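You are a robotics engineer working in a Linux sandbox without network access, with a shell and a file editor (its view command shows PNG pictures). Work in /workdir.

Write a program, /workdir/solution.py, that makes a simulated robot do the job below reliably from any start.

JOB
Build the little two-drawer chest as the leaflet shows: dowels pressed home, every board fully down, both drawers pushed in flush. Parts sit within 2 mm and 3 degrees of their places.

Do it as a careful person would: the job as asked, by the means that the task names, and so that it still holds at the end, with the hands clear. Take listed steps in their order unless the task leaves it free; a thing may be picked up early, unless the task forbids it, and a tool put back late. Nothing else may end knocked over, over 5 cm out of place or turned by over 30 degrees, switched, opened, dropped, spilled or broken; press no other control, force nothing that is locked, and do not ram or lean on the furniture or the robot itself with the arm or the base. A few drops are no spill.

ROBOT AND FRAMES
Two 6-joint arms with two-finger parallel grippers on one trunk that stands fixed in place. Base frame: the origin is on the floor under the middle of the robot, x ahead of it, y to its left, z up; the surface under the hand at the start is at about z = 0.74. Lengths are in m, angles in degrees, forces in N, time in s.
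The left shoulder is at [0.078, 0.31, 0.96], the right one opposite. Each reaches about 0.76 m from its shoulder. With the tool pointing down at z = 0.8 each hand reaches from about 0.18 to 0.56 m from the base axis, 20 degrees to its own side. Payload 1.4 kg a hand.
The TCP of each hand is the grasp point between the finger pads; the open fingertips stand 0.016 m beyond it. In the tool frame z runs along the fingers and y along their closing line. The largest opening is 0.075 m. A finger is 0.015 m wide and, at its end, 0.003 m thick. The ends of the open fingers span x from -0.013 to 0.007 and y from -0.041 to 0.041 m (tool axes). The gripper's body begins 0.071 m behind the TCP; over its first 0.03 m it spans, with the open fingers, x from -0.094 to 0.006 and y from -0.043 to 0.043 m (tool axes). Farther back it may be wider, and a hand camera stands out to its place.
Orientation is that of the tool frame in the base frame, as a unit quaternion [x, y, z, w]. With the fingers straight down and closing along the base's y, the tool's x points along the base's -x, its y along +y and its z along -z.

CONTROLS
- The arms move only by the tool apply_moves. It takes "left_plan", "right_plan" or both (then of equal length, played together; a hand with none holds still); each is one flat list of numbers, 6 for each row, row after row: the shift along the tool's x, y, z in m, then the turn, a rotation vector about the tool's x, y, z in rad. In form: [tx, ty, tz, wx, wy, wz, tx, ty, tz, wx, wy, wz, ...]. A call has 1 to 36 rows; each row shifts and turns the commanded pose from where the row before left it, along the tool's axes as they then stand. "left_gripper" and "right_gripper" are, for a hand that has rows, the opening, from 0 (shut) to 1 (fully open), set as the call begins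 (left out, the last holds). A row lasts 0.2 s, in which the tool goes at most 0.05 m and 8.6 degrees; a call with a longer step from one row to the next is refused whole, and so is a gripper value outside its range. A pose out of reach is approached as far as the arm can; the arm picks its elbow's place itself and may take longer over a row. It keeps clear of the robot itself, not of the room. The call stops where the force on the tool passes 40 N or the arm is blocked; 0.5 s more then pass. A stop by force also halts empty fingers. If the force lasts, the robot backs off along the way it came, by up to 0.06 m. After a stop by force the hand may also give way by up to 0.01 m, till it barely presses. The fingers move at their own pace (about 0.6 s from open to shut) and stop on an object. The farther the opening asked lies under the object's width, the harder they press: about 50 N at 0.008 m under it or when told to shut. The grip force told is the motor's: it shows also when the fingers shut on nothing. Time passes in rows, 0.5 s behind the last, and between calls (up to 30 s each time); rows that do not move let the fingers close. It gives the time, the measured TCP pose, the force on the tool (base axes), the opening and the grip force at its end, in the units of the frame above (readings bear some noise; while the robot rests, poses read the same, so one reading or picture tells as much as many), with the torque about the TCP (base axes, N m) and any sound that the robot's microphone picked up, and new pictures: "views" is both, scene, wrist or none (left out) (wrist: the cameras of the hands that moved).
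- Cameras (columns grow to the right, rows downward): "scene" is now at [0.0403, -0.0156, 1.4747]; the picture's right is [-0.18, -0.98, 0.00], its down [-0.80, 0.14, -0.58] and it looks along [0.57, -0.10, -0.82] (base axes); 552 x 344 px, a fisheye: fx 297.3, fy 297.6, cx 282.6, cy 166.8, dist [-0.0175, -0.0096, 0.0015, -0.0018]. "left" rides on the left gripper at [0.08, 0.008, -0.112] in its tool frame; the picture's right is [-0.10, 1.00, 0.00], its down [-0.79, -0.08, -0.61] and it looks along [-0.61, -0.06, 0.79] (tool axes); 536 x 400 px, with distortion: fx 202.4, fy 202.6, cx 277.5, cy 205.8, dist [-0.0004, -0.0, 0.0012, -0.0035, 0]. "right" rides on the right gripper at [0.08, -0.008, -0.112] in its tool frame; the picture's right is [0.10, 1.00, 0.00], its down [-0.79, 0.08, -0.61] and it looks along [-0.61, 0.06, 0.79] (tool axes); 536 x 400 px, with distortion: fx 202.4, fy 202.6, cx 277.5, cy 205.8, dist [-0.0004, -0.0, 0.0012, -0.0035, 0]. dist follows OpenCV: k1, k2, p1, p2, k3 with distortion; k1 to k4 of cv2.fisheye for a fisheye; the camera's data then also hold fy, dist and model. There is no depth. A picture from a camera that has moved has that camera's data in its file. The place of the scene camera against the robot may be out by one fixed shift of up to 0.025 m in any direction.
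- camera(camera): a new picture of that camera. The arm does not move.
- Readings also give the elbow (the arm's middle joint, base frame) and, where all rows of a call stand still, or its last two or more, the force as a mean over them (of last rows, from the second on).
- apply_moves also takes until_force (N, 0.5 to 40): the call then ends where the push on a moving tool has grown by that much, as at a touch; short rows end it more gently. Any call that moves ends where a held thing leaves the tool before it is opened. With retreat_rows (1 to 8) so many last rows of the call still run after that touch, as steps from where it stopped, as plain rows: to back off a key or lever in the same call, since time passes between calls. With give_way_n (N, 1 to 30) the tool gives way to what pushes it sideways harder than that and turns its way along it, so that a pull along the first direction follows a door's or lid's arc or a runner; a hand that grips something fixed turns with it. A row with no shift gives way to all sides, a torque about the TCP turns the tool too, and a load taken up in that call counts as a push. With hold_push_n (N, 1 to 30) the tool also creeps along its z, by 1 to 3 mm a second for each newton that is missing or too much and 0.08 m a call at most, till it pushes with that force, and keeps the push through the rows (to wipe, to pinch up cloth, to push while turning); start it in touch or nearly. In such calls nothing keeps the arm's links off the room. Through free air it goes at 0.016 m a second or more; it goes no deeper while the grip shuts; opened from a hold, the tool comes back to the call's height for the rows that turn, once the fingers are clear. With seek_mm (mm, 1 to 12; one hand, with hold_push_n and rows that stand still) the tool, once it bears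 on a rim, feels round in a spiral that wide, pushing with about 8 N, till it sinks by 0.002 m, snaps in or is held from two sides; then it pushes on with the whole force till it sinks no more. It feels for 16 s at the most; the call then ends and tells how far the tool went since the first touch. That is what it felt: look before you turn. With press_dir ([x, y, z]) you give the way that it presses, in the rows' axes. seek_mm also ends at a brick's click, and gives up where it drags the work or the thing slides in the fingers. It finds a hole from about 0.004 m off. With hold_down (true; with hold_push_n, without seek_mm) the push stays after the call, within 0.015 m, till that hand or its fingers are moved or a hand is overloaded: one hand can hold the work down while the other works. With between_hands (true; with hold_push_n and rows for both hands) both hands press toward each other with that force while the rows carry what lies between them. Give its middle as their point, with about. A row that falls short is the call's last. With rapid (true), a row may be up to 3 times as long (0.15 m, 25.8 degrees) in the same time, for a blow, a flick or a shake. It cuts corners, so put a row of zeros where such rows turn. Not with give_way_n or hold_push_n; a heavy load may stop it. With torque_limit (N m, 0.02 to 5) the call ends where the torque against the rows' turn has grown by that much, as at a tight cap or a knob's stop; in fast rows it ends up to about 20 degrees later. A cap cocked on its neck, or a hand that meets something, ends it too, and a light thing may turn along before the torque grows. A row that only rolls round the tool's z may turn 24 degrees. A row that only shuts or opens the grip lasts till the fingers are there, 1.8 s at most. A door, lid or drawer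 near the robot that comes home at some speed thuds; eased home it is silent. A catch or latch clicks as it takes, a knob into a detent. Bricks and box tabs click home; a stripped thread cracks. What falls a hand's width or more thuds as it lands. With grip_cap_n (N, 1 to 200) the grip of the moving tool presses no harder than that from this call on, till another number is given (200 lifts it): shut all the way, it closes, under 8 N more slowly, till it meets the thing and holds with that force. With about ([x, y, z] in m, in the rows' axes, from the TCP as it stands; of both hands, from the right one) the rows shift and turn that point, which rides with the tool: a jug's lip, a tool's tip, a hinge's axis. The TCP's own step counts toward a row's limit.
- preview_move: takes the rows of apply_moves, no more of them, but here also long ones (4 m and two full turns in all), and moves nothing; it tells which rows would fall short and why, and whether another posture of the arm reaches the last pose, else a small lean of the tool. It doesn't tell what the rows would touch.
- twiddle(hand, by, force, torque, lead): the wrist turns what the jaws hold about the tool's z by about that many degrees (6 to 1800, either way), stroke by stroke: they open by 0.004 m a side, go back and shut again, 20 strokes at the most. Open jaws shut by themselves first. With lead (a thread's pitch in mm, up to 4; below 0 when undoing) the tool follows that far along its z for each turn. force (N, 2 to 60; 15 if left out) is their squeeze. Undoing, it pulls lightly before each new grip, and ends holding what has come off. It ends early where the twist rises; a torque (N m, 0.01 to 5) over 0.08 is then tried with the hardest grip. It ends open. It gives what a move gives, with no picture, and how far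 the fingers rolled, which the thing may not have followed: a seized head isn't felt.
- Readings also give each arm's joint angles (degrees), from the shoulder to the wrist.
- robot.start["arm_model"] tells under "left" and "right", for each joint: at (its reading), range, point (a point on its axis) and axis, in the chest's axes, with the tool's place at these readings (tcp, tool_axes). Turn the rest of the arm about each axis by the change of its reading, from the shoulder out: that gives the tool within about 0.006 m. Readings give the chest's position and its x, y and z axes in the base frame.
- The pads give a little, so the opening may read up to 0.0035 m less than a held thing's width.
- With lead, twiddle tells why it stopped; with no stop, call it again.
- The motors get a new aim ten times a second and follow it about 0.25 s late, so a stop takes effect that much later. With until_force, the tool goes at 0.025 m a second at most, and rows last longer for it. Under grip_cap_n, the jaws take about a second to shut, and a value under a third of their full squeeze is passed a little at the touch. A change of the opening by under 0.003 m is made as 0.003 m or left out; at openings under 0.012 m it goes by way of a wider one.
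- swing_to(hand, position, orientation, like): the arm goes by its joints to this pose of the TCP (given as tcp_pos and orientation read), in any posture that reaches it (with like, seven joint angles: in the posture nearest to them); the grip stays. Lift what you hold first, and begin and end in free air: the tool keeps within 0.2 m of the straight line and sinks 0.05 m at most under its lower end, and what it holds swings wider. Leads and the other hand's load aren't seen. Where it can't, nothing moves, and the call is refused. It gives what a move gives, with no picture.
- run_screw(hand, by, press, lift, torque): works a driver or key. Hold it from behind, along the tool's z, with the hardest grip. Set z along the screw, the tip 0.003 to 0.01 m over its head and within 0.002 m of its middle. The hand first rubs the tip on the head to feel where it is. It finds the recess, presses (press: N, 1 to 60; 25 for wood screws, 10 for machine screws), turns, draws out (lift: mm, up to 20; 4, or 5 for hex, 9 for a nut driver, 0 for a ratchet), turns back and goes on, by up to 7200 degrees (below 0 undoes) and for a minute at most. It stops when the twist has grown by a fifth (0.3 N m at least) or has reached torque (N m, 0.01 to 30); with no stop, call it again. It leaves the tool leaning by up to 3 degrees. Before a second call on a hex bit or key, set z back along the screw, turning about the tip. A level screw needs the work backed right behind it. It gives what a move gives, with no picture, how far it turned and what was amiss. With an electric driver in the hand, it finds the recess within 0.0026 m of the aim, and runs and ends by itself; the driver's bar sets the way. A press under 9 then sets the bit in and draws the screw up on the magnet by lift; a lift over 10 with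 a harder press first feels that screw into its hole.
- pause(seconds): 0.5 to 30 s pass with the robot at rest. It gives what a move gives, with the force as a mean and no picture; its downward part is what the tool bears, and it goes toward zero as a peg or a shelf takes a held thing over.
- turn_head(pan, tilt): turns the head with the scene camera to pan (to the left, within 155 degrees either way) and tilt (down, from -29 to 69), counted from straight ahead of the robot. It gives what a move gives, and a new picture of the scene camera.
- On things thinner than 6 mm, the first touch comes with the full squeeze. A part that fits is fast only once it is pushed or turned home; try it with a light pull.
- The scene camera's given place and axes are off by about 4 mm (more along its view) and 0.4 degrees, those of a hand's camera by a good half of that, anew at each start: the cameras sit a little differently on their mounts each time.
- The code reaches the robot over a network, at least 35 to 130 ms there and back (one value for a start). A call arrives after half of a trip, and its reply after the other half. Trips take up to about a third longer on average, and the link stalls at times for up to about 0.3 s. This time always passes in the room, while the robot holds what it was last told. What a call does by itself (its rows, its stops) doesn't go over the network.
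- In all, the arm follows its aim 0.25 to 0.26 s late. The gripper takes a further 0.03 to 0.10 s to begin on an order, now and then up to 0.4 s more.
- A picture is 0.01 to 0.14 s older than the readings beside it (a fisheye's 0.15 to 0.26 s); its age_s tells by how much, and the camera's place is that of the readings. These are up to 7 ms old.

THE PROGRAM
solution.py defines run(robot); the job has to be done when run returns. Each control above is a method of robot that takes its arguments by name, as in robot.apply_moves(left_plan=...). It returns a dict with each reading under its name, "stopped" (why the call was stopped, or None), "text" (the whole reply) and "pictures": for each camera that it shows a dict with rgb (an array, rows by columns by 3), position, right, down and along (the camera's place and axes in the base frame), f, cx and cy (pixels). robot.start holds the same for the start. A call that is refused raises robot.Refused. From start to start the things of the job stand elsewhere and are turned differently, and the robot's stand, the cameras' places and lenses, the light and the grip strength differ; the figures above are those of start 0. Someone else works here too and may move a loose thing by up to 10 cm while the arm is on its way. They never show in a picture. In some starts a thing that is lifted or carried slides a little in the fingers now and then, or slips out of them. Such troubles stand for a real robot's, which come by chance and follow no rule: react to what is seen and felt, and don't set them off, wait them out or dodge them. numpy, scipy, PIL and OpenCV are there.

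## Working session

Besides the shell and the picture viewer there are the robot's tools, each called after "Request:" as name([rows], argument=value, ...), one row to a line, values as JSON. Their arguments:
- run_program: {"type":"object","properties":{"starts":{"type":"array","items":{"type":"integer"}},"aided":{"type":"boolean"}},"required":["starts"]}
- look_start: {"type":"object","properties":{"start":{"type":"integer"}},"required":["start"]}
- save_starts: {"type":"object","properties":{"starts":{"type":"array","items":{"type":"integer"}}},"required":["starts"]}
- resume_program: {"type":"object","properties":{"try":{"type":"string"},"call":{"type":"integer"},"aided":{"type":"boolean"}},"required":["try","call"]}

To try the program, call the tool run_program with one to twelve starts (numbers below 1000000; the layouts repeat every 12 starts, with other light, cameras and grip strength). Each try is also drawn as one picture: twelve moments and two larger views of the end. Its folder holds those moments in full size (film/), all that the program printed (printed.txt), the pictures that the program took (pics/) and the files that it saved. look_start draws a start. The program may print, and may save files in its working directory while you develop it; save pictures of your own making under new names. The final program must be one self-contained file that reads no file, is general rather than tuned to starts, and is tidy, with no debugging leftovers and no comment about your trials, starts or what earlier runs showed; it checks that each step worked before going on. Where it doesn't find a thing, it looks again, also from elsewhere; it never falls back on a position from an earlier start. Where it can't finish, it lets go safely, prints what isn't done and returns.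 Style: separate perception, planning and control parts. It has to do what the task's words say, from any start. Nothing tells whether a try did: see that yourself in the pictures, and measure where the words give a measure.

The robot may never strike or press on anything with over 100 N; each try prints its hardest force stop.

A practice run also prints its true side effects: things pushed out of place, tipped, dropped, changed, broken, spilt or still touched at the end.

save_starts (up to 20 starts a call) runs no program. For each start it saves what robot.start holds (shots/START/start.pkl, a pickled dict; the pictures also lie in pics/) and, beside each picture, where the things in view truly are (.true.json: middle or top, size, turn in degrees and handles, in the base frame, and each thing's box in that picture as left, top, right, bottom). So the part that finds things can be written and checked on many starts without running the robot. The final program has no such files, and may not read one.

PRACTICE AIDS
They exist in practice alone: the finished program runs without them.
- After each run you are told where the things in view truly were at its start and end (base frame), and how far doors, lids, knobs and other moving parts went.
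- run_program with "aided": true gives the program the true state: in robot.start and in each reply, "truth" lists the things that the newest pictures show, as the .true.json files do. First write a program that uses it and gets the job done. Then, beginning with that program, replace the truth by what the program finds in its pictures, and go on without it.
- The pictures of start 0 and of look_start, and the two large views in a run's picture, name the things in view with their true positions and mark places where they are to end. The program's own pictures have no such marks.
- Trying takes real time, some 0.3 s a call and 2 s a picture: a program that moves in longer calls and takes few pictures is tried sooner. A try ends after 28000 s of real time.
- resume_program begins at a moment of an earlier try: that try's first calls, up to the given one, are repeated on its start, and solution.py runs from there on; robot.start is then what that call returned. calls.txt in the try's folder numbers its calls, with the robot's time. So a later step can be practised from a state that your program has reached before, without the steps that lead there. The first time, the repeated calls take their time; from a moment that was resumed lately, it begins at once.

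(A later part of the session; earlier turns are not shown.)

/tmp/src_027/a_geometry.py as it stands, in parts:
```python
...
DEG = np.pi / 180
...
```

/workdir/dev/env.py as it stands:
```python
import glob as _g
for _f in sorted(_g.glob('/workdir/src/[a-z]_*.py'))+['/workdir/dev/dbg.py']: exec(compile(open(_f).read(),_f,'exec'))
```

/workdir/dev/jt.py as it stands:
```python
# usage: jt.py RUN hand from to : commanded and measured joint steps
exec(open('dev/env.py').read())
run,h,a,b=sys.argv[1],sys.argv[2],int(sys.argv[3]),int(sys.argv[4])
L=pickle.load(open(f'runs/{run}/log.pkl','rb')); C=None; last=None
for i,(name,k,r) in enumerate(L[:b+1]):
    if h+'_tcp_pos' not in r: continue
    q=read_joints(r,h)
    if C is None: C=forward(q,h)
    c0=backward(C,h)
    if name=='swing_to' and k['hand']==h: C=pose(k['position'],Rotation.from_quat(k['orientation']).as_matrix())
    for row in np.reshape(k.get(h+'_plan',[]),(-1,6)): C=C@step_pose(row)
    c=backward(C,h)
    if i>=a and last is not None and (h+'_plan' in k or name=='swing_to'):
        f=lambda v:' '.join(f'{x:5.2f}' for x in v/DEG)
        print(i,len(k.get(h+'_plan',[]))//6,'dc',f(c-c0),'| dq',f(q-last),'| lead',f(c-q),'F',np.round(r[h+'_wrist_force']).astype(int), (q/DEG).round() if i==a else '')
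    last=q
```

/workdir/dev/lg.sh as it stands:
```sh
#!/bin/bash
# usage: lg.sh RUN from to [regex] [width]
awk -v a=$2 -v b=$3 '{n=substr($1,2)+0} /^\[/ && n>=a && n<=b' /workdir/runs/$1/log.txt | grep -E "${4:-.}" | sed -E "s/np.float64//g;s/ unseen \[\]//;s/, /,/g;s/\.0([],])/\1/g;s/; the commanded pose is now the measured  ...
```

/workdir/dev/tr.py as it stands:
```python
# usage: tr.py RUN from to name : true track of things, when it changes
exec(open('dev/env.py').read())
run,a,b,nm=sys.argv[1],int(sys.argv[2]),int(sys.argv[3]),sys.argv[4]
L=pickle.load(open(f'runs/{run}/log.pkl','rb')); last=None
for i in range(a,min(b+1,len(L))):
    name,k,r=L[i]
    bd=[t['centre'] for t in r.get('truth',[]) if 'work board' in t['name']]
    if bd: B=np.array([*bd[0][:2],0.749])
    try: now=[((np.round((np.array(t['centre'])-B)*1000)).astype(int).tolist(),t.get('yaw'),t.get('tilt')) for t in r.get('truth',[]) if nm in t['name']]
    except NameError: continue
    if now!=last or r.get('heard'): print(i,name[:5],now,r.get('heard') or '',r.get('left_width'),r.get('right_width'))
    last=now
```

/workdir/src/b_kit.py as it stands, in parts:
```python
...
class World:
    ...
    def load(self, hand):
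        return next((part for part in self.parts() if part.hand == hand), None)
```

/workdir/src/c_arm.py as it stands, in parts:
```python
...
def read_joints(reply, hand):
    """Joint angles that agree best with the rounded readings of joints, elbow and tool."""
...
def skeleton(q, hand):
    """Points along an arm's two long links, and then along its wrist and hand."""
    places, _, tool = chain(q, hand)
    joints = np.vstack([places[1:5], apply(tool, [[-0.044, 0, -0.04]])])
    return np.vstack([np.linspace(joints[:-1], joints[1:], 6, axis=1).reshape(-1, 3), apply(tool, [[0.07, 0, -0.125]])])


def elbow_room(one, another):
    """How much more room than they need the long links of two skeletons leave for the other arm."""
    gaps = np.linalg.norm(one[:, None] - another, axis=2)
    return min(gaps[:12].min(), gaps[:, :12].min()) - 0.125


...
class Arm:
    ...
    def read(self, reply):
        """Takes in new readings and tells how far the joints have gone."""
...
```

```bash
cd /workdir; dev/lg.sh 029_start91 724 895 "==|TROUBLE|!|glide|hover|vantage|fingers|stray" 200; python3 dev/tr.py 029_start91 720 990 "chest top"
```

```text
724 == misfit top 1.1 ([-0.4,-0.3,92.6],[0.2,-0.1,0.2]) ([85,-0.5,113],0,0) chest ([86,-0.6,0.2],[-0.1,-0.5,0.2]) ([85,-0.5,8],0,0)
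724 == join top ([-0.4,-0.3,92.6],[0.2,-0.1,0.2]) ([85,-0.5,113],0,0) ([86,-0.6,0.2],[-0.1,-0.5,0.2]) ([85,-0.5,8],0,0)
724 == take drawer ([-133.3,-322.8,0.2],[-0.2,-0.1,0.3]) ([-83.6,-321.6,36],0,0) left -0.6 [4,3.3,70.7] [ 0.   -0.21 -0.98]
734 fingers l 0.0 7.6 tip [-130.2,-319.9,53.4]
740 vantage r drawer 1.4 [-157.6,-106,222.7]
745 hover drawer ([-193.8,70.7,28.4],[0.1,2.2,-4.9]) ([-58.9,65,62],-5,2) q [-20,-4,139,41,11,71]
746 glide drawer ([-192.9,72.2,29.4],[0.1,4.1,-4.7]) [-4,0,7]
747 glide drawer ([-183.5,69.3,28.1],[-0.3,2.8,-5.5]) [-2,0,0]
748 glide drawer ([-183.3,77.3,28.4],[0,2.3,-5.8]) [2,-2,-2]
749 glide drawer ([-176,77.4,28.3],[0.2,3.5,-5.2]) [-4,0,2]
750 glide drawer ([-170.5,73.9,29],[-0.1,2.2,-4.2]) [3,-1,-2]
751 glide drawer ([-149.6,66.2,28.8],[0.2,1.8,-0.2]) [-2,1,-1]
752 glide drawer ([-125,64.2,27.3],[0.4,2.4,0.1]) [-3,1,-1]
753 glide drawer ([-118,65.1,18.9],[0.3,0.8,-0]) [-2,0,3]
754 glide drawer ([-99.1,63.7,17.1],[0.1,0.2,0.6]) [-5,0,3]
756 fingers l 15.6 15.5 tip [-9.6,65.7,70.8]
758 vantage l drawer 0.7 [17.1,100.4,285.2]
758 vantage r drawer 1.0 [-101.9,-96.2,239.5]
761 == push [30.6,32.4] ([-99.1,63.2,17.4],[0,0,0.9]) ([35.1,63.4,53],1,0) ([85,-0.5,8],0,0)
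772 vantage l drawer 0.6 [-128.9,89.3,104.5]
772 vantage r drawer 1.0 [-45.2,-52,153.4]
774 == push [6,0.4] ([-70.7,66.2,18.1],[-0.1,0,-2.9]) ([65.1,63.9,53],-1,0) ([85,-0.5,8],0,0)
780 vantage l drawer 0.8 [-99.2,52.7,150.3]
780 vantage r drawer 1.0 [-115.8,-91.6,123.5]
782 == join drawer ([-68.2,62.7,17.1],[-0,-0.1,0.5]) ([67.1,63.8,53],0,0) ([85.8,-0.2,0.7],[-0.1,-0.6,0.5]) ([85,-0.5,8],0,0)
782 == take drawer ([91.2,-246.2,0.4],[0.1,0,-55.9]) ([120,-287.1,36],-56,0) right -0.7 [4,-3.3,70.7] [ 0.    0.21 -0.98]
793 fingers r 0.0 7.6 tip [93.4,-250,55.5]
799 vantage l drawer 1.2 [-67.8,161.9,284.1]
821 hover drawer ([-195.3,-70.7,29.4],[-0,2.7,5.2]) ([-53.2,-68.1,100],2,35) q [62,41,76,51,-10,-35]
822 glide drawer ([-194.7,-72.7,28.8],[-0.6,4.5,4.9]) [-15,-3,11]
823 glide drawer ([-193.8,-75.1,29],[-0.7,4.4,5.2]) [-15,-5,8]
823 TROUBLE the drawer has caught on its way in
825 glide drawer ([-191.5,-71.4,28.9],[-0.2,-0.3,4.3]) [-3,2,8]
825 == recover
834 vantage l drawer 1.0 [-72,175.6,288.4]
844 hover drawer ([-193.8,-70,28.1],[0,2.5,4.9]) ([-56.2,-67,63],5,3) q [61,41,76,50,-11,-36]
845 glide drawer ([-188,-71.6,27.9],[-0.5,2.9,5.3]) [-3,-4,-3]
846 glide drawer ([-182.7,-70.9,30.2],[-0,2.6,4.9]) [2,3,-2]
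847 glide drawer ([-181.9,-75.7,28.3],[0.4,2.2,5.3]) [3,5,-2]
848 glide drawer ([-170.6,-72.9,28.2],[0.1,2.5,4.5]) [-2,-3,-1]
849 glide drawer ([-155.1,-65.6,27.5],[-0.1,2.7,0.7]) [-4,-4,-3]
850 glide drawer ([-125.3,-63.4,28.4],[-0.6,2.9,-0.4]) [-5,-6,-2]
851 glide drawer ([-124,-67.3,19.1],[-0.4,1.7,0.2]) [1,4,3]
852 glide drawer ([-116.7,-65.9,17],[-0.5,0.2,0.1]) [0,2,3]
853 glide drawer ([-97.7,-64.4,16.6],[-0.4,-0.1,-0.1]) [2,4,4]
854   ! {'right hand out of reach,approached as far as the arm can': 'row 2 (row 2: the arm would meet the other arm; short by 0.009 m and 1.0 degrees)'}
854 TROUBLE right hand out of reach,approached as far as the arm can
854 == recover
862   stray drawer (117,57) [-4.4,-0.6,-2.6] 3.0
864   stray drawer (110,67) [1.3,-0.8,3.1] 1.0
864 vantage l drawer 0.7 [-128.3,149.5,161]
873   ! {'stopped': 'row 3 (right hand): the force on the tool passed its limit at 42 N (the readings are from after the stop)'}
873 TROUBLE row 3 (right hand): the force on the tool passed its limit at 42 N (the readings are from after the stop)
873 == recover
881 vantage l drawer 0.8 [-82.5,157.4,236.2]
892   ! {'stopped': 'row 3 (right hand): the force on the tool passed its limit at 40 N (the readings are from after the stop)'}
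892 TROUBLE row 3 (right hand): the force on the tool passed its limit at 40 N (the readings are from after the stop)
892 == recover
720 apply [([85, 1, 113], -89.0, 0)]  0.0238 0.041
746 apply [([85, 1, 112], -89.0, 0)]  0.0076 0.041
748 apply [([85, 1, 113], -89.0, 0)]  0.0076 0.041
751 apply [([85, 1, 112], -89.0, 0)]  0.0076 0.041
798 apply [([86, 2, 113], -89.0, 0)]  0.0 0.0144
799 apply [([86, 1, 112], -89.0, 0)]  0.0 0.0148
800 apply [([86, 2, 112], -89.0, 0)]  0.0 0.0148
803 apply [([87, 2, 112], -89.0, 0)]  0.0 0.022
806 apply [([87, 2, 113], -89.0, 0)]  0.0 0.022
808 apply [([87, 3, 113], -89.0, 0)]  0.0 0.022
811 apply [([87, 2, 113], -89.0, 0)]  0.0 0.022
813 apply [([87, 2, 112], -89.0, 0)]  0.0 0.0212
819 apply [([87, 2, 112], -88.0, 0)]  0.0 0.0216
820 apply [([88, 2, 112], -88.0, 0)]  0.0 0.0212
826 apply [([87, 2, 112], -88.0, 0)]  0.0 0.0191
860 apply [([85, 3, 129], -89.0, 6)]  0.0 0.0076
861 apply [([34, 48, 160], -117.0, 21)]  0.0 0.0076
862 apply [([35, 49, 160], -117.0, 21)]  0.0 0.0076
863 apply [([-80, 79, 45], -79.0, 3)]  0.0 0.0076
864 apply [([-80, 79, 45], -78.0, 3)]  0.0 0.0076
865 apply [([-80, 78, 45], -78.0, 3)]  0.0 0.0076
867 apply [([-79, 76, 47], -75.0, 3)]  0.0 0.0076
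870 apply [([-78, 76, 47], -75.0, 3)]  0.0 0.0076
871 apply [([-78, 77, 47], -76.0, 2)]  0.0 0.0076
872 apply [([-78, 77, 47], -76.0, 3)]  0.0 0.0076
873 apply [([-77, 77, 47], -76.0, 3)]  0.0 0.0076
874 apply [([-77, 77, 47], -76.0, 2)]  0.0 0.0076
879 apply [([-78, 78, 45], -73.0, 4)]  0.0 0.0076
880 apply [([-78, 77, 45], -73.0, 1)]  0.0 0.0076
884 apply [([-77, 76, 47], -73.0, 2)]  0.0 0.0076
885 apply [([-78, 76, 46], -73.0, 2)]  0.0 0.0076
887 apply [([-78, 76, 46], -73.0, 1)]  0.0 0.0076
888 apply [([-78, 76, 46], -72.0, 1)]  0.0 0.0076
890 apply [([-78, 77, 46], -72.0, 1)]  0.0 0.0076
898 apply [([-78, 79, 45], -73.0, 4)]  0.0 0.0076
899 apply [([-78, 77, 45], -73.0, 1)]  0.0 0.0076
903 apply [([-77, 77, 47], -73.0, 2)]  0.0 0.0076
904 apply [([-77, 77, 46], -73.0, 2)]  0.0 0.0076
905 apply [([-78, 77, 46], -72.0, 1)]  0.0 0.0076
916 apply [([-78, 79, 45], -72.0, 4)]  0.0 0.0076
917 apply [([-77, 78, 46], -72.0, 2)]  0.0 0.0076
918 apply [([-77, 78, 47], -72.0, 2)]  0.0 0.0076
919 apply [([-77, 77, 47], -72.0, 2)]  0.0 0.0076
921 apply [([-77, 77, 47], -73.0, 3)]  0.0 0.0076
924 apply [([-77, 77, 47], -73.0, 2)]  0.0 0.0076
926 apply [([-77, 77, 47], -72.0, 2)]  0.0 0.0076
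929 apply [([-77, 78, 47], -72.0, 2)]  0.0 0.0076
934 apply [([-78, 80, 45], -72.0, 5)]  0.0 0.0076
935 apply [([-77, 78, 47], -73.0, 2)]  0.0 0.0076
936 apply [([-77, 78, 47], -73.0, 3)]  0.0 0.0076
943 apply [([-76, 78, 47], -73.0, 3)]  0.0 0.0076
944 apply [([-76, 79, 47], -73.0, 2)]  0.0 0.0076
952 apply [([-77, 81, 45], -73.0, 4)]  0.0 0.0076
953 apply [([-77, 79, 46], -73.0, 1)]  0.0 0.0076
954 apply [([-77, 79, 46], -73.0, 2)]  0.0 0.0076
955 apply [([-77, 79, 46], -73.0, 1)]  0.0 0.0076
957 apply [([-76, 79, 47], -73.0, 3)]  0.0 0.0076
962 apply [([-76, 80, 47], -73.0, 3)]  0.0 0.0076
963 apply [([-77, 80, 47], -73.0, 3)]  0.0 0.0076
969 apply [([-77, 80, 47], -73.0, 2)]  0.0 0.0076
970 apply [([-78, 81, 45], -73.0, 4)]  0.0 0.0076
971 apply [([-78, 80, 47], -73.0, 2)]  0.0 0.0076
975 apply [([-77, 80, 48], -73.0, 4)]  0.0 0.0076
976 apply [([-77, 80, 47], -73.0, 3)]  0.0 0.0076
983 apply [([-77, 81, 47], -73.0, 2)]  0.0 0.0076
```

```bash
cd /workdir; dev/lg.sh 029_start91 790 864 . 200; python3 dev/tr.py 029_start91 790 865 "drawer" | cut -c1-140; python3 dev/jt.py 029_start91 right 853 863;  python3 dev/jt.py 029_start91 left 853 863
```

```text
790 look r [(188,212)]
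791 settle r [-1.3,0.2,0.1]
792 look r [(188,218)]
793 fingers r 0.0 7.6 tip [93.4,-250,55.5]
795 look r [(194,224)] ('held',(122,110),[11,3.4,71],[-0.21,0.01,-0.98])
796 wary r [-94.3,-72.6,206.9]
797 look r [(163,181)] ('held',(121,103),[11.1,3.6,70.6],[-0.21,0.01,-0.98])
799 look r [(87,186)] unseen [('drawer',(122,30))] ('held',(122,30),[11.1,3.6,70.6],[-0.21,0.01,-0.98])
799 vantage l drawer 1.2 [-67.8,161.9,284.1]
801 look r [(82,185),(104,158)] unseen [('drawer',(166,32))] ('held',(166,32),[11.1,3.6,70.6],[-0.21,0.01,-0.98])
808 settle r [-1,4.3,-0.7]
809 look r [(61,215),(109,160)] unseen [('drawer',(162,25))] ('held',(162,25),[11.1,3.6,70.6],[-0.21,0.01,-0.98])
816 settle r [-0.1,0.8,-1.6]
817 look r [(59,213),(102,159)] unseen [('drawer',(161,18))] ('held',(161,18),[11.1,3.6,70.6],[-0.21,0.01,-0.98])
820 settle r [-0.8,0.7,0.1]
821 look r [(64,217),(109,161)] unseen [('drawer',(164,27))] ('held',(164,27),[11.1,3.6,70.6],[-0.21,0.01,-0.98])
821 hover drawer ([-195.3,-70.7,29.4],[-0,2.7,5.2]) ([-53.2,-68.1,100],2,35) q [62,41,76,51,-10,-35]
822 glide drawer ([-194.7,-72.7,28.8],[-0.6,4.5,4.9]) [-15,-3,11]
823 glide drawer ([-193.8,-75.1,29],[-0.7,4.4,5.2]) [-15,-5,8]
823 TROUBLE the drawer has caught on its way in
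825 glide drawer ([-191.5,-71.4,28.9],[-0.2,-0.3,4.3]) [-3,2,8]
825 == recover
831 wary r [-92.2,-71,209.8]
832 look r [(154,176)] ('held',(116,94),[14,3.1,74.8],[-0.24,0.02,-0.97])
834 look r [(161,178)] ('held',(114,101),[14,3.2,74.7],[-0.24,0.01,-0.97])
834 vantage l drawer 1.0 [-72,175.6,288.4]
836 look r [(163,178),(152,177)] ('held',(181,151),[14,3.3,74.6],[-0.24,0.01,-0.97])
843 settle r [0.4,0,-0.9]
844 look r [(157,204),(144,173)] ('held',(171,112),[14,3.4,74.6],[-0.24,0.01,-0.97])
844 hover drawer ([-193.8,-70,28.1],[0,2.5,4.9]) ([-56.2,-67,63],5,3) q [61,41,76,50,-11,-36]
845 glide drawer ([-188,-71.6,27.9],[-0.5,2.9,5.3]) [-3,-4,-3]
846 glide drawer ([-182.7,-70.9,30.2],[-0,2.6,4.9]) [2,3,-2]
847 glide drawer ([-181.9,-75.7,28.3],[0.4,2.2,5.3]) [3,5,-2]
848 glide drawer ([-170.6,-72.9,28.2],[0.1,2.5,4.5]) [-2,-3,-1]
849 glide drawer ([-155.1,-65.6,27.5],[-0.1,2.7,0.7]) [-4,-4,-3]
850 glide drawer ([-125.3,-63.4,28.4],[-0.6,2.9,-0.4]) [-5,-6,-2]
851 glide drawer ([-124,-67.3,19.1],[-0.4,1.7,0.2]) [1,4,3]
852 glide drawer ([-116.7,-65.9,17],[-0.5,0.2,0.1]) [0,2,3]
853 glide drawer ([-97.7,-64.4,16.6],[-0.4,-0.1,-0.1]) [2,4,4]
854   ! {'right hand out of reach,approached as far as the arm can': 'row 2 (row 2: the arm would meet the other arm; short by 0.009 m and 1.0 degrees)'}
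854 TROUBLE right hand out of reach,approached as far as the arm can
854 == recover
861 wary r [-113.4,-83.9,197.4]
862   stray drawer (117,57) [-4.4,-0.6,-2.6] 3.0
862 look r [(98,166)] unseen [('chest',(40,18))] ('held',(109,67),[13.6,5.8,79.3],[-0.25,-0.02,-0.97])
864   stray drawer (110,67) [1.3,-0.8,3.1] 1.0
864 look r [(141,192)] ('held',(116,92),[13.8,3.9,75],[-0.23,0.01,-0.97])
864 vantage l drawer 0.7 [-128.3,149.5,161]
790 apply [([66, 65, 53], -89.0, 0), ([125, -285, 36], -145.0, 0)]  0.0 0.0187
793 apply [([66, 65, 53], -89.0, 0), ([124, -285, 37], -145.0, 0)]  0.0 0.0076
794 apply [([66, 65, 53], -89.0, 0), ([123, -283, 64], -145.0, 1)]  0.0 0.0076
796 apply [([66, 65, 53], -89.0, 0), ([-50, -66, 170], -85.0, 3)]  0.0 0.0076
798 apply [([66, 65, 53], -89.0, 0), ([-49, -73, 122], -88.0, 19)]  0.0 0.0144
800 apply [([67, 65, 53], -89.0, 0), ([-49, -73, 122], -88.0, 19)]  0.0 0.0148
801 apply [([67, 65, 53], -89.0, 0), ([-48, -72, 122], -88.0, 19)]  0.0 0.0148
802 apply [([67, 65, 53], -89.0, 0), ([-49, -72, 100], -88.0, 37)]  0.0 0.022
803 apply [([67, 65, 53], -89.0, 0), ([-50, -72, 100], -88.0, 37)]  0.0 0.022
804 apply [([67, 65, 53], -89.0, 0), ([-50, -72, 101], -88.0, 36)]  0.0 0.022
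805 apply [([67, 65, 53], -89.0, 0), ([-50, -73, 101], -88.0, 36)]  0.0 0.022
806 apply [([67, 65, 53], -89.0, 0), ([-50, -72, 100], -88.0, 36)]  0.0 0.022
807 apply [([67, 65, 53], -89.0, 0), ([-51, -71, 100], -88.0, 36)]  0.0 0.022
808 apply [([67, 65, 53], -89.0, 0), ([-52, -69, 100], -88.0, 36)]  0.0 0.022
811 apply [([67, 65, 53], -89.0, 0), ([-52, -69, 99], -88.0, 36)]  0.0 0.022
812 apply [([67, 65, 53], -89.0, 0), ([-52, -69, 100], -88.0, 35)]  0.0 0.022
813 apply [([67, 65, 53], -89.0, 0), ([-52, -68, 101], -88.0, 35)]  0.0 0.0212
814 apply [([67, 65, 53], -89.0, 0), ([-52, -68, 100], -88.0, 35)]  0.0 0.0212
816 apply [([67, 65, 53], -89.0, 0), ([-52, -68, 99], -88.0, 36)]  0.0 0.0212
817 apply [([67, 65, 53], -89.0, 0), ([-52, -69, 99], -88.0, 36)]  0.0 0.0212
818 apply [([67, 65, 53], -89.0, 0), ([-52, -69, 99], -88.0, 35)]  0.0 0.0216
819 apply [([67, 65, 53], -89.0, 0), ([-52, -69, 100], -87.0, 35)]  0.0 0.0216
822 apply [([67, 65, 53], -89.0, 0), ([-51, -70, 99], -87.0, 36)]  0.0 0.022
823 apply [([67, 65, 53], -89.0, 0), ([-50, -71, 100], -86.0, 36)]  0.0 0.022
824 apply [([68, 65, 53], -89.0, 0), ([-49, -71, 110], -86.0, 28)]  0.0 0.0194
825 apply [([68, 65, 53], -89.0, 0), ([-50, -70, 99], -86.0, 37)]  0.0 0.0191
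826 apply [([67, 65, 53], -89.0, 0), ([-51, -69, 98], -87.0, 37)]  0.0 0.0191
829 apply [([67, 65, 53], -89.0, 0), ([-51, -68, 109], -87.0, 29)]  0.0 0.0169
830 apply [([67, 65, 53], -89.0, 0), ([-33, -64, 140], -88.0, 4)]  0.0 0.0079
831 apply [([67, 65, 53], -89.0, 0), ([-47, -67, 167], -86.0, 2)]  0.0 0.0076
832 apply [([67, 65, 53], -89.0, 0), ([-47, -67, 168], -86.0, 2)]  0.0 0.0076
833 apply [([67, 65, 53], -89.0, 0), ([-51, -66, 94], -86.0, 3)]  0.0 0.0076
835 apply [([67, 65, 53], -89.0, 0), ([-51, -65, 94], -86.0, 3)]  0.0 0.0076
837 apply [([67, 65, 53], -89.0, 0), ([-58, -71, 62], -84.0, 3)]  0.0 0.0076
838 apply [([67, 65, 53], -89.0, 0), ([-53, -63, 64], -83.0, 2)]  0.0 0.0076
839 apply [([67, 65, 53], -89.0, 0), ([-56, -67, 62], -83.0, 3)]  0.0 0.0076
840 apply [([67, 65, 53], -89.0, 0), ([-56, -67, 64], -83.0, 3)]  0.0 0.0076
841 apply [([67, 65, 53], -89.0, 0), ([-55, -69, 66], -84.0, 3)]  0.0 0.0076
842 apply [([67, 65, 53], -89.0, 0), ([-57, -72, 62], -84.0, 3)]  0.0 0.0076
843 apply [([67, 65, 53], -89.0, 0), ([-55, -68, 63], -84.0, 3)]  0.0 0.0076
845 apply [([67, 65, 53], -89.0, 0), ([-50, -68, 63], -83.0, 3)]  0.0 0.0076
846 apply [([67, 65, 53], -89.0, 0), ([-45, -68, 65], -84.0, 3)]  0.0 0.0076
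847 apply [([67, 65, 53], -89.0, 0), ([-44, -72, 63], -83.0, 3)]  0.0 0.0076
848 apply [([67, 65, 53], -89.0, 0), ([-33, -70, 63], -84.0, 3)]  0.0 0.0076
849 apply [([67, 65, 53], -89.0, 0), ([-17, -65, 62], -88.0, 3)]  0.0 0.0076
850 apply [([67, 65, 53], -89.0, 0), ([13, -63, 63], -89.0, 3)]  0.0 0.0076
851 apply [([67, 65, 53], -89.0, 0), ([13, -65, 56], -88.0, 2)]  0.0 0.0076
852 apply [([67, 65, 53], -89.0, 0), ([19, -63, 54], -88.0, 0)]  0.0 0.0076
853 apply [([67, 65, 53], -89.0, 0), ([39, -63, 54], -88.0, 0)]  0.0 0.0076
854 apply [([67, 65, 53], -89.0, 0), ([45, -62, 59], -89.0, 0)]  0.0 0.0076
858 swing [([67, 65, 53], -89.0, 0), ([45, -62, 58], -89.0, 0)]  0.0 0.0076
859 apply [([67, 65, 53], -89.0, 0), ([45, -63, 58], -89.0, 0)]  0.0 0.0076
860 apply [([67, 65, 53], -89.0, 0), ([40, -64, 86], -89.0, 3)]  0.0 0.0076
861 apply [([67, 65, 53], -89.0, 0), ([-72, -80, 152], -84.0, 7)]  0.0 0.0076
862 apply [([67, 65, 53], -89.0, 0), ([-72, -79, 152], -84.0, 7)]  0.0 0.0076
863 apply [([67, 65, 53], -89.0, 0), ([-67, -70, 88], -84.0, 4)]  0.0 0.0076
865 apply [([67, 65, 53], -89.0, 0), ([-67, -69, 87], -83.0, 4)]  0.0 0.0076
853 9 dc -1.70  3.16 -5.91  3.48 -0.95 -1.37 | dq -1.71  3.70 -6.74  3.05 -0.17 -1.32 | lead  1.48 -2.66  7.93 -4.56  0.77 -0.35 F [2 4 4] [ 53.  56.  52.  59.  -9. -39.]
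854 4 dc -1.48  2.66 -7.93  4.56 -0.77  0.35 | dq -0.42  1.00 -2.91  1.65 -0.00 -0.03 | lead  0.42 -1.00  2.91 -1.65  0.00  0.03 F [-4 -5 -2] 
858 0 dc -0.43  1.07 -3.06  1.71  0.01 -0.03 | dq  0.02 -0.03  0.08  0.02  0.03  0.00 | lead -0.02  0.03 -0.08 -0.02 -0.03 -0.00 F [ 0 -1 -2] 
859 2 dc  0.02 -0.03  0.08  0.02  0.03  0.00 | dq -0.00 -0.03  0.13 -0.02 -0.05  0.06 | lead  0.00  0.03 -0.13  0.02  0.05 -0.06 F [3 3 0] 
860 7 dc -0.12  0.85 -9.06  8.90  0.00  0.00 | dq -0.13  1.50 -9.86  9.65 -0.60 -0.16 | lead  0.02 -0.62  0.66 -0.72  0.64  0.09 F [-3 -6 -7] 
861 19 dc  9.44 -19.77 18.40  0.82 -1.79  4.47 | dq  9.41 -19.80 19.42  2.68 -1.55  4.84 | lead  0.05 -0.60 -0.36 -2.58  0.41 -0.28 F [ 3  3 -3] 
862 1 dc  0.00  0.00  0.00  0.00  0.00  0.00 | dq  0.02  0.01 -0.02 -0.04  0.01  0.01 | lead  0.03 -0.61 -0.34 -2.54  0.40 -0.29 F [ 2  2 -4] 
863 12 dc -0.04  0.35 16.76 -17.25  0.33 -0.22 | dq  0.03 -0.34 16.09 -18.30  0.25 -0.02 | lead -0.04  0.08  0.34 -1.50  0.48 -0.48 F [-2 -3 -1] 
855 15 dc 51.22 -0.76 -3.64  3.19 -3.85 -4.79 | dq 50.91 -0.65 -3.95  3.04 -3.15 -3.92 | lead  0.15 -0.52  0.70 -0.16 -0.37 -0.58 F [ 1 -1  0] 
856 2 dc -0.15  0.52 -0.70  0.16  0.37  0.58 | dq -0.02  0.21 -0.34  0.06  0.09 -0.02 | lead  0.02 -0.21  0.34 -0.06 -0.09  0.02 F [-2 -3 -2] 
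857 7 dc -2.10  4.93 -11.78  7.16 -0.70 -2.16 | dq -2.03  4.94 -11.55  6.84 -0.36 -1.66 | lead -0.05 -0.22  0.11  0.25 -0.43 -0.48 F [-4 -3 -2] 
858 0 dc  0.00  0.00  0.00  0.00  0.00  0.00 | dq  0.01 -0.01 -0.01  0.04  0.03  0.00 | lead -0.06 -0.21  0.12  0.21 -0.46 -0.48 F [-2 -3 -1] 
```

```bash
cd /workdir; cat src/c_arm.py src/g_grips.py
```

```text
# ======================================================================================
# The arms: kinematics in the robot's base frame, and the shape of a hand
# ======================================================================================

SHOULDER = {'left': np.array([0.06, 0.3, 0.96]), 'right': np.array([0.06, -0.3, 0.96])}
SHOULDER_OUT, UPPER_ARM, FOREARM, FOREARM_BEND, WRIST = 0.0191, 0.264, 0.2531, 0.2398, 0.0748
TOOL = np.array([0.0441, 0, 0.1654])
JOINT_LOW = np.array([-120, -60, 27, -81, -80, -110]) * DEG
JOINT_HIGH = np.array([120, 105, 165, 81, 80, 110]) * DEG
STIFFNESS = np.array([350, 350, 350, 20, 20, 20.0])
STICKING = np.array([0.06, 0.28, 0.1, 0.45, 0.4, 0.38]) * DEG
FULL_OPENING = 0.075
TIP = 0.016


def chain(q, hand):
    """The joints' places and axes, and the tool's pose."""
    R1 = rot_z(q[0])
    R2, R3, R4 = R1 @ rot_y(q[1]), R1 @ rot_y(q[1] + q[2] - FOREARM_BEND), R1 @ rot_y(q[1] + q[2] + q[3])
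    R6 = R4 @ rot_x(q[4]) @ rot_z(q[5])
    shoulder = SHOULDER[hand] + SHOULDER_OUT * R1[:, 0]
    elbow = shoulder + UPPER_ARM * R2[:, 2]
    wrist = elbow + FOREARM * R3[:, 2]
    hub = wrist + WRIST * R4[:, 2]
    places = np.array([SHOULDER[hand], shoulder, elbow, wrist, hub, hub])
    axes = np.array([R1[:, 2], R1[:, 1], R1[:, 1], R1[:, 1], R4[:, 0], R6[:, 2]])
    return places, axes, pose(hub + R6 @ TOOL, R6)


def forward(q, hand):
    return chain(q, hand)[2]


def jacobian(q, hand, point=(0, 0, 0)):
    """Shift and turn (base axes) of a point of the tool for a turn of each joint."""
    places, axes, tool = chain(q, hand)
    return np.vstack([np.cross(axes, apply(tool, point) - places).T, axes.T])


def backward(T, hand):
    """Joint angles for one or many tool poses; NaN beyond the arm's length."""
    R = T[..., :3, :3]
    hub = T[..., :3, 3] - R @ TOOL - SHOULDER[hand]
    q0 = np.arctan2(hub[..., 1], hub[..., 0])
    c, s = np.cos(q0)[..., None], np.sin(q0)[..., None]
    ahead, aside = c * R[..., 0, :] + s * R[..., 1, :], c * R[..., 1, :] - s * R[..., 0, :]
    pitch = np.arctan2(ahead[..., 2], R[..., 2, 2]) % (2 * np.pi)
    out = np.hypot(hub[..., 0], hub[..., 1]) - SHOULDER_OUT - WRIST * np.sin(pitch)
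    up = hub[..., 2] - WRIST * np.cos(pitch)
    cosine = (out ** 2 + up ** 2 - UPPER_ARM ** 2 - FOREARM ** 2) / (2 * UPPER_ARM * FOREARM)
    bend = np.where(np.abs(cosine) < 1, np.arccos(np.clip(cosine, -1, 1)), np.nan)
    q1 = np.arctan2(out, up) - np.arctan2(FOREARM * np.sin(bend), UPPER_ARM + FOREARM * np.cos(bend))
    q2 = bend + FOREARM_BEND
    return np.stack([q0, q1, q2, pitch - q1 - q2, -np.arcsin(np.clip(aside[..., 2], -1, 1)),
                     np.arctan2(aside[..., 0], aside[..., 1])], axis=-1)


def read_joints(reply, hand):
    """Joint angles that agree best with the rounded readings of joints, elbow and tool."""
    angles = reply[hand + '_joint angles']
    side = -1 if hand == 'left' else 1
    q = np.array([side * angles[0], angles[1], angles[3], angles[4], side * (angles[5] - 90), side * angles[6]]) * DEG
    places, axes, tool = chain(q, hand)
    elbow = np.cross(axes, places[2] - places).T * [1, 1, 0, 0, 0, 0]
    turn = Rotation.from_quat(reply[hand + '_orientation']).as_matrix() @ tool[:3, :3].T
    J = np.vstack([np.eye(6), jacobian(q, hand), elbow[:2]])
    gap = np.r_[np.zeros(6), reply[hand + '_tcp_pos'] - tool[:3, 3], rotvec(turn), (reply[hand + '_elbow'] - places[2])[:2]]
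    weight = 1 / np.r_[[0.04 * DEG] * 6, [0.06 * MM] * 3, [0.05 * DEG] * 3, [0.12 * MM] * 2]
    return q + np.linalg.lstsq(J * weight[:, None], gap * weight, rcond=None)[0]


def joint_room(q):
    """How far the nearest joint is from its limit; negative if beyond it or out of reach."""
    return np.nan_to_num(np.minimum(q - JOINT_LOW, JOINT_HIGH - q), nan=-1.0).min(axis=-1)


def skeleton(q, hand):
    """Points along an arm's two long links, and then along its wrist and hand."""
    places, _, tool = chain(q, hand)
    joints = np.vstack([places[1:5], apply(tool, [[-0.044, 0, -0.04]])])
    return np.vstack([np.linspace(joints[:-1], joints[1:], 6, axis=1).reshape(-1, 3), apply(tool, [[0.07, 0, -0.125]])])


def elbow_room(one, another):
    """How much more room than they need the long links of two skeletons leave for the other arm."""
    gaps = np.linalg.norm(one[:, None] - another, axis=2)
    return min(gaps[:12].min(), gaps[:, :12].min()) - 0.125


def tool_axes(azimuth, tilt, roll=0.0):
    """Fingers down, tilted forward toward the azimuth with the camera underneath, then rolled."""
    return rot_z(azimuth) @ rot_y(-tilt) @ np.diag([-1.0, 1, -1]) @ rot_z(roll)


# Along a finger, in millimetres: z in the tool frame, x of its back edge, its thickness.
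FINGER = np.array([(16, -6, 3), (12, -10, 3.7), (8, -13.5, 4.5), (0, -20.5, 6.2), (-10, -30, 9.5), (-20, -41, 12.5),
                   (-32, -58, 16), (-42, -80, 19), (-54, -94, 23), (-68, -94, 25)])
FINGER_FRONT = 6
HAND_BOXES = [(-94, 7, -44, 44, -101, -68, BLACK), (-76, -12, -32, 32, -200, -101, BLACK),
              (-12, 70, -10, 10, -134, -122, BLACK), (66, 100, -22, 22, -138, -114, BLACK), (72, 92, -22, 22, -114, -104, BLACK)]


def hand_boxes(width):
    """Boxes round a hand that is open this wide."""
    half = width / MM / 2
    boxes = list(HAND_BOXES)
    for (z1, front, thin), (z0, back, thick) in zip(FINGER[:-1], FINGER[1:]):
        outer, edge = half + (thin + thick) / 2, (front + back) / 2
        boxes += [(edge, FINGER_FRONT, low, high, z0, z1, BLACK) for low, high in ((half, outer), (-outer, -half))]
    return boxes


def make_hand(hand, width, at):
    part = Part(hand + ' hand', hand_boxes(width), at=at, edges=False)
    part.hand = hand
    return part


def make_fingertips(width, at):
    """The ends of both fingers, as their camera sees them."""
    half = width / MM / 2 + 0.4
    corners = np.array([(x, half + y, z) for z, back, thick in ((16, -5.5, 2.75), (2, -18.5, 5.5))
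                        for x in (back, 5.2) for y in (0, thick)])
    return Part('fingertips', rounds=[(corners * [1, side, 1], BLACK) for side in (1, -1)], at=at)


class Arm:
    """One arm: its readings, its command, the side of its gears' play, and the sag of its joints."""

    def __init__(self, hand, reply):
        self.hand = hand
        self.q = self.command = read_joints(reply, hand)
        self.command_known = True
        self.sense, self.sag = np.zeros(6), np.zeros(6)
        self.read(reply)

    def read(self, reply):
        """Takes in new readings and tells how far the joints have gone."""
        before, self.q = self.q, read_joints(reply, self.hand)
        moved = self.q - before
        self.sense = np.clip(self.sense + moved / (0.12 * DEG) * (np.abs(moved) > 0.07 * DEG), -1, 1)
        lead = self.command - self.q
        self.sag = np.clip(self.sag, lead - 1.3 * STICKING, lead + 1.3 * STICKING)
        self.width, self.force = reply[self.hand + '_width'], reply[self.hand + '_wrist_force']
        self.gripping = self.width > 0.001 and reply[self.hand + '_grasp_force'] > 5
        return np.linalg.norm(moved)


# ======================================================================================
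# Planning: ways to hold the parts
# ======================================================================================

TIP_CORNERS = np.array([[FINGER_FRONT, 0, 16], [FINGER[0, 1], 0, 16]]) * MM
TIP_MIDDLE = TIP_CORNERS.mean(axis=0)
FLIP = pose(R=rot_x(np.pi))
DOWEL_END = np.array([0, 0, 0.015])
PAD_DEPTH = 0.0033
NUDGE = 0.025
FINGER_TAPER = 11.3 * DEG
# For each tilt of the hand, the middle and the half length of the pad's stretch that meets a lying dowel.
PAD_CHORD = np.array([(-28, -8, 8), (-15, -2.9, 8.6), (0, -1.7, 7.6), (15, 0.4, 6.3), (30, 3.8, 3.8), (45, 6, 3.3)])


class Grips:
    """Tool poses in some part's frame, with their merits, the hand's opening and the width to be held."""

    def __init__(self, opening, options, width=0.0):
        self.opening, self.options, self.width = opening, options, width
        self.tools = np.reshape([tool for tool, _ in options], (-1, 4, 4))
        self.merits = np.array([merit for _, merit in options])

    def __add__(self, more):
        return Grips(self.opening, self.options + more.options, self.width)

    def only(self, wanted):
        return Grips(self.opening, list(itertools.compress(self.options, wanted)), self.width)


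def tips_at(point, R, x, opening=0.0):
    """The tool pose with this x of the fingertips over a point and their lowest corner level with it."""
    over = R @ [x, 0, TIP]
    lowest = (TIP_CORNERS @ R[2]).min() - abs(R[2, 1]) * (opening / 2 + FINGER[0, 2] * MM)
    return pose(point - np.r_[over[:2], lowest], R)


def axial_grip(lean, overlap):
    """Pose in the tool frame of a dowel that is held by so much of its length, with its z pointing out."""
    R = rot_y(lean)
    pad = TIP_MIDDLE - [0.002, 0, 0.007]
    return pose(pad + R[:, 2] * (((TIP_CORNERS - pad) @ R[:, 2]).max() + DOWEL_END[2] - overlap), R)


def spun(T, count=24):
    """A pose turned about its own z by equal steps."""
    return np.array([T @ pose(R=rot_z(a)) for a in np.linspace(0, 2 * np.pi, count, endpoint=False)])


def stands(dowel):
    return abs(dowel.pose[2, 2]) > 0.8


def standing_grips(point, overlap, leans):
    """Ways to hold a dowel by its upper end while it stands with its middle at a point; the first lean is the best."""
    return Grips(0.02, [(tool, -abs(lean - leans[0]) / 5) for lean in leans
                        for tool in spun(pose(point) @ FLIP) @ inverse(axial_grip(lean * DEG, overlap))])


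def free_end_grips(place):
    """Ways to take a lying dowel that leave one of its ends free."""
    middle, axis = place[:3, 3], place[:3, 2]
    turns = [(way, tilt, tool_axes(np.arctan2(way[1], way[0]), tilt * DEG)) for way in (axis, -axis) for tilt in (0, 8, 16)]
    return Grips(0.018, [(tips_at(middle + 0.0045 * way - [0, 0, PAD_DEPTH], R, FINGER_FRONT * MM), -abs(tilt - 5) / 20)
                         for way, tilt, R in turns])


def plumb(tool, grip, foot):
    """The tool pose near a given one at which the held dowel stands upright with its foot at a point."""
    axis = tool[:3, :3] @ grip[:3, 2]
    turn = np.cross(axis, [0, 0, -1])
    R = rot_about(turn / np.sinc(np.arccos(np.clip(-axis[2], -1, 1)) / np.pi)) @ tool[:3, :3]
    return pose(foot - R @ apply(grip, DOWEL_END), R)


def clamped(grip, lengthwise):
    """A dowel's pose in the tool frame once the shut fingers have drawn it in line, with z toward its free end."""
    axis = np.array([0.0, 1, 0]) if lengthwise else unit(grip[:3, 2] * [1, 0, 1])
    middle = grip[:3, 3] * [1, 0, 1]
    axis = axis if axis @ (middle - TIP_MIDDLE + [0.002, 0, 0.004]) >= 0 else -axis
    across = np.array([1.0, 0, 0]) if lengthwise else np.array([axis[2], 0, -axis[0]])
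    return pose(middle, np.c_[across, np.cross(axis, across), axis])


def squeeze_grip(dowel, settings):
    """Any closing of the fingers on a lying dowel: its tool poses, opening, tolerance and merit.

    The settings are the azimuth, tilt and lean of the hand, the dowel's offsets along and across
    the pads, and the spare opening.
    """
    azimuth, tilt, lean, along, across, spare = settings
    R = rot_z(azimuth) @ rot_x(lean) @ tool_axes(0, tilt)
    axis = np.abs(dowel.pose[:3, 2] @ rot_z(azimuth))
    skew = np.arctan2(axis[1], axis[0])
    opening = 0.008 * axis[0] + 0.029 * axis[1] + spare
    middle, half = (np.interp(tilt / DEG, PAD_CHORD[:, 0], PAD_CHORD[:, i]) * MM for i in (1, 2))
    point = dowel.pose[:3, 3] + rot_z(azimuth) @ [along, across, -PAD_DEPTH]
    tolerance = min(spare / 2 - abs(across) + 0.001, half - abs(along) + 0.001 + 0.008 * axis[0] ** 2)
    shallow = abs(np.sin(lean)) * (opening / 2 + 0.003 + 0.015 * axis[1])
    merit = -np.interp(skew / DEG, [0, 25, 50, 70, 90], [0, 0.4, 2, 1.5, 0.2]) - abs(tilt) - (shallow / 0.0014) ** 2
    return [tips_at(point, R, middle, opening)], opening, tolerance, merit - abs(along) / 0.012


def nudge_stroke(dowel, azimuth, tilt, roll):
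    """The poses between which the straight edge of the shut fingers pushes a lying dowel."""
    R = tool_axes(azimuth, tilt, roll)
    way = unit(R[:, 0] * [1, 1, 0])
    start = dowel.pose[:3, 3] - way * (0.01 + 0.012 * abs(dowel.pose[:3, 2] @ way))
    behind = 0.005 * np.sin(tilt) * R[:, 2] * [1, 1, 0]
    tool = tips_at(start + behind - [0, 0, 0.003], R, FINGER_FRONT * MM)
    return np.array([tool, shifted(tool, (NUDGE + 0.006) * way)])


def rake_stroke(dowel, azimuth, tilt, side):
    """The poses between which the shut fingers, laid flat over a lying dowel, drag it back.

    A dowel that lies across the stroke rolls toward the tips, so the stroke ends before it gets there.
    """
    R, outward = tool_axes(azimuth, tilt, side * 90 * DEG), rot_z(azimuth)[:, 0]
    skew = np.arccos(abs(dowel.pose[:3, 2] @ outward))
    crest = dowel.pose[:3, 3] + 0.0036 * UP + outward * (0.0016 + np.cos(skew) * min(0.013, 0.007 / np.sin(skew + 1e-6)))
    overhang = 0.0058 / np.cos(tilt + FINGER_TAPER)
    flat = [-0.002, -np.sign(R[2, 1]) * (FINGER[0, 2] * MM + FINGER_TAPER * overhang), TIP - overhang]
    tool = pose(crest - R @ flat, R)
    return np.array([tool, shifted(tool, -outward * (1.9 * (overhang - 0.004) + 0.014 * np.cos(skew) ** 4))])


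def wall_grips(start, end, depth, width, best=0.5, tilts=(-24, -12, 0, 12, 20, 28, 36)):
    """Ways to take a wall from above, between two points of its upper edge; all lengths in millimetres."""
    start, end = np.array(start) * MM, np.array(end) * MM
    length = np.linalg.norm(end - start)
    options = []
    for way in (end - start, start - end):
        for tilt in tilts:
            R = tool_axes(np.arctan2(way[1], way[0]), tilt * DEG)
            for share in np.linspace(0, 1, 2 * int(length / 0.025) + 1):
                point = start + share * (end - start) - [0, 0, depth * MM]
                options.append((pose(point - R @ TIP_MIDDLE, R), -abs(tilt - 8) / 20 - abs(share - best) * length / 0.04))
    return Grips((width + 11) * MM, options, width * MM)


def touches(point, way, tilts=(0, 10, 20, 30)):
    """Ways to put the tips of the shut fingers to a point, for pushing along a direction."""
    turns = [tool_axes(azimuth * DEG, tilt * DEG, roll * DEG)
             for azimuth in range(-90, 91, 15) for tilt in tilts for roll in (-90, -45, 0, 45, 90)]
    return Grips(0.0, [(pose(point - R @ TIP_MIDDLE - way * np.abs(R[:, 0] @ way) * 0.006, R), 8 * (R[:, 2] @ way - 1)) for R in turns])


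def front_touches(point):
    """Ways to lay the broad end of the shut fingers across a point of the chest's front."""
    turns = [(tool_axes(0, tilt * DEG, roll * DEG), tilt) for tilt in (22, 28, 34, 40, 46) for roll in (-90, 90)]
    edges = [TIP_MIDDLE + [0, np.sign(R[0, 1]) * FINGER[0, 2] * MM, 0] for R, _ in turns]
    return Grips(0.0, [(pose(point - R @ edge, R), -abs(tilt - 30) / 20) for (R, tilt), edge in zip(turns, edges)])


UPRIGHT_GRIPS = wall_grips((-31, 0, 75), (19, 0, 75), 20, 15)
BACK_GRIPS = wall_grips((-100, 0, 73), (100, 0, 73), 18, 3, tilts=(-12, 0, 12, 20, 28, 34, 40))
TOP_GRIPS = wall_grips((61.5, -60, 40), (61.5, 60, 40), 20, 12)
FRONT_GRIPS = wall_grips((4, -25, 73), (4, 25, 73), 18, 8)
DRAWER_GRIPS = (FRONT_GRIPS + wall_grips((116.2, -25, 63), (116.2, 25, 63), 18, 5)
                + wall_grips((35, -52.6, 63), (85, -52.6, 63), 18, 5) + wall_grips((35, 52.6, 63), (85, 52.6, 63), 18, 5))
KNOB_GRIPS = wall_grips((-18, 0, 47), (-17, 0, 47), 11, 17, tilts=(28, 36, 44, 52))
# What each hand can take hold of to slide the work board: the dowel holder, and the pairs of clips.
HANDLES = {'right': [wall_grips((-105, HOLDER_Y, 11.3), (105, HOLDER_Y, 11.3), 8, 30, tilts=(0, 10, 20, 30))],
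           'left': [wall_grips((side * x, y, 16), (side * x + 1, y, 16), 7, 2 * half + 12, tilts=(0, 6, 12, 16, 20, 24))
                    for y, x, half in RACKS for side in (-1, 1)]}
```

```bash
cd /workdir; python3 dev/jt.py 029_start91 right 835 854 | cut -c1-175; python3 - <<'E'
exec(open('dev/env.py').read())
L=pickle.load(open('runs/029_start91/log.pkl','rb'))
for i in range(844,856):
    r=L[i][2]; print(i,[k for k in r if 'reach' in k or 'arm' in k], np.round(read_joints(r,'left')/DEG), np.round(read_joints(r,'right')/DEG), round(elbow_room(skeleton(read_joints(r,'left'),'left'),skeleton(read_joints(r,'right'),'right'))*1000))
E
```

```text
836 1 dc  0.00  0.00  0.00  0.00  0.00  0.00 | dq -0.02 -0.01 -0.01  0.01  0.01 -0.01 | lead  1.65 -1.76  6.41 -4.46  0.86 -0.11 F [-1 -1  0] 
837 7 dc -0.00 -0.73  7.95 -7.36 -1.93 -2.46 | dq -0.06 -1.32  9.41 -8.20 -1.29 -2.24 | lead  1.71 -1.17  4.94 -3.62  0.22 -0.32 F [2 2 4] 
838 4 dc  0.14  0.64 -1.37  0.82  0.95 -0.00 | dq -0.04  0.99 -1.90 -0.03  0.19 -0.19 | lead  1.89 -1.52  5.47 -2.77  0.99 -0.14 F [-2 -2  0] 
839 4 dc  0.19 -0.65  0.55  0.83  0.22  0.94 | dq  0.44 -0.52  1.00  0.14  0.33  0.26 | lead  1.65 -1.65  5.03 -2.08  0.88  0.54 F [ 1  2 -3] 
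840 4 dc -0.39  0.55 -0.44  0.68 -0.92 -0.00 | dq -0.38  0.17 -0.46  0.52 -0.31 -0.04 | lead  1.64 -1.27  5.04 -1.92  0.27  0.58 F [-3 -4 -1] 
841 3 dc -0.00 -0.48 -0.00  0.16 -0.00 -0.00 | dq -0.15  0.03 -0.59  0.95 -0.10 -0.04 | lead  1.79 -1.78  5.63 -2.71  0.37  0.62 F [-1 -2 -2] 
842 3 dc  0.31 -0.10  0.62 -1.12  0.63  0.25 | dq  0.19 -0.22  0.97 -0.48  0.14  0.06 | lead  1.90 -1.65  5.28 -3.35  0.86  0.81 F [2 3 0] 
843 4 dc  0.09  0.55 -0.34 -0.40  0.09  0.00 | dq  0.03  0.25 -0.31 -0.58  0.02  0.25 | lead  1.96 -1.35  5.25 -3.17  0.93  0.57 F [-2 -4 -2] 
844 1 dc  0.00  0.00  0.00  0.00  0.00  0.00 | dq -0.00  0.01 -0.08 -0.00 -0.03 -0.12 | lead  1.97 -1.36  5.33 -3.17  0.96  0.68 F [-2 -4 -2] 
845 7 dc -1.36  1.43 -2.28  2.36 -1.15 -2.05 | dq -0.91  1.36 -2.27  1.87 -0.43 -1.29 | lead  1.52 -1.28  5.33 -2.69  0.23 -0.07 F [-3 -4 -3] 
846 6 dc -0.30 -0.68 -0.00 -0.99  0.98 -0.00 | dq -0.51 -0.12 -0.41 -0.05  0.12 -0.12 | lead  1.73 -1.85  5.74 -3.63  1.10  0.05 F [ 2  3 -2] 
847 5 dc -0.41 -1.66  3.01 -1.39  0.00 -0.37 | dq -0.36 -1.54  3.01 -2.04 -0.14 -0.70 | lead  1.68 -1.96  5.75 -2.99  1.24  0.38 F [ 3  5 -2] 
848 7 dc -1.09  2.97 -4.19  2.86  0.00 -0.71 | dq -1.04  2.66 -4.33  2.30 -0.04 -0.25 | lead  1.62 -1.64  5.89 -2.43  1.28 -0.08 F [-2 -3 -1] 
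849 10 dc -1.17  4.28 -7.32  2.81  0.75  3.71 | dq -1.17  4.06 -6.91  2.79  0.60  2.77 | lead  1.62 -1.42  5.48 -2.41  1.43  0.86 F [-4 -4 -3] 
850 12 dc -2.71  5.19 -9.48  4.45 -1.28 -3.06 | dq -2.67  6.53 -12.04  6.31 -0.28 -1.74 | lead  1.59 -2.77  8.05 -4.28  0.44 -0.46 F [-5 -6 -2] 
851 8 dc  0.17 -1.74  5.20 -5.47  2.58 -0.64 | dq  0.18 -2.15  5.81 -4.65  0.93 -0.75 | lead  1.58 -2.36  7.44 -5.09  2.08 -0.36 F [1 4 3] 
852 5 dc -0.00  0.77 -0.61 -0.82  0.77 -0.00 | dq  0.10  0.51 -0.26 -0.93  1.30 -0.06 | lead  1.48 -2.11  7.09 -4.99  1.55 -0.29 F [0 2 3] 
853 9 dc -1.70  3.16 -5.91  3.48 -0.95 -1.37 | dq -1.71  3.70 -6.74  3.05 -0.17 -1.32 | lead  1.48 -2.66  7.93 -4.56  0.77 -0.35 F [2 4 4] 
854 4 dc -1.48  2.66 -7.93  4.56 -0.77  0.35 | dq -0.42  1.00 -2.91  1.65 -0.00 -0.03 | lead  0.42 -1.00  2.91 -1.65  0.00  0.03 F [-4 -5 -2] 
844 [] [ -5.   7. 103.  58.  10.  30.] [ 61.  41.  76.  50. -11. -36.] 92
845 [] [ -5.   7. 103.  58.  10.  30.] [ 61.  42.  74.  52. -12. -37.] 87
846 [] [ -5.   7. 103.  58.  10.  30.] [ 60.  42.  74.  52. -11. -37.] 87
847 [] [ -5.   7. 103.  58.  10.  30.] [ 60.  40.  77.  50. -12. -38.] 93
848 [] [ -5.   7. 103.  58.  10.  30.] [ 59.  43.  72.  53. -12. -38.] 83
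849 [] [ -5.   7. 103.  58.  10.  30.] [ 58.  47.  65.  55. -11. -36.] 69
850 [] [ -5.   7. 103.  58.  10.  30.] [ 55.  54.  53.  62. -11. -37.] 53
851 [] [ -5.   7. 103.  58.  10.  30.] [ 55.  51.  59.  57. -10. -38.] 58
852 [] [ -5.   7. 103.  58.  10.  30.] [ 55.  52.  59.  56.  -9. -38.] 57
853 [] [ -5.   7. 103.  58.  10.  30.] [ 53.  56.  52.  59.  -9. -39.] 51
854 ['right hand out of reach, approached as far as the arm can'] [ -5.   7. 103.  58.  10.  30.] [ 53.  57.  49.  61.  -9. -40.] 50
855 [] [46.  7. 99. 61.  7. 26.] [ 53.  57.  49.  61.  -9. -40.] 221
```

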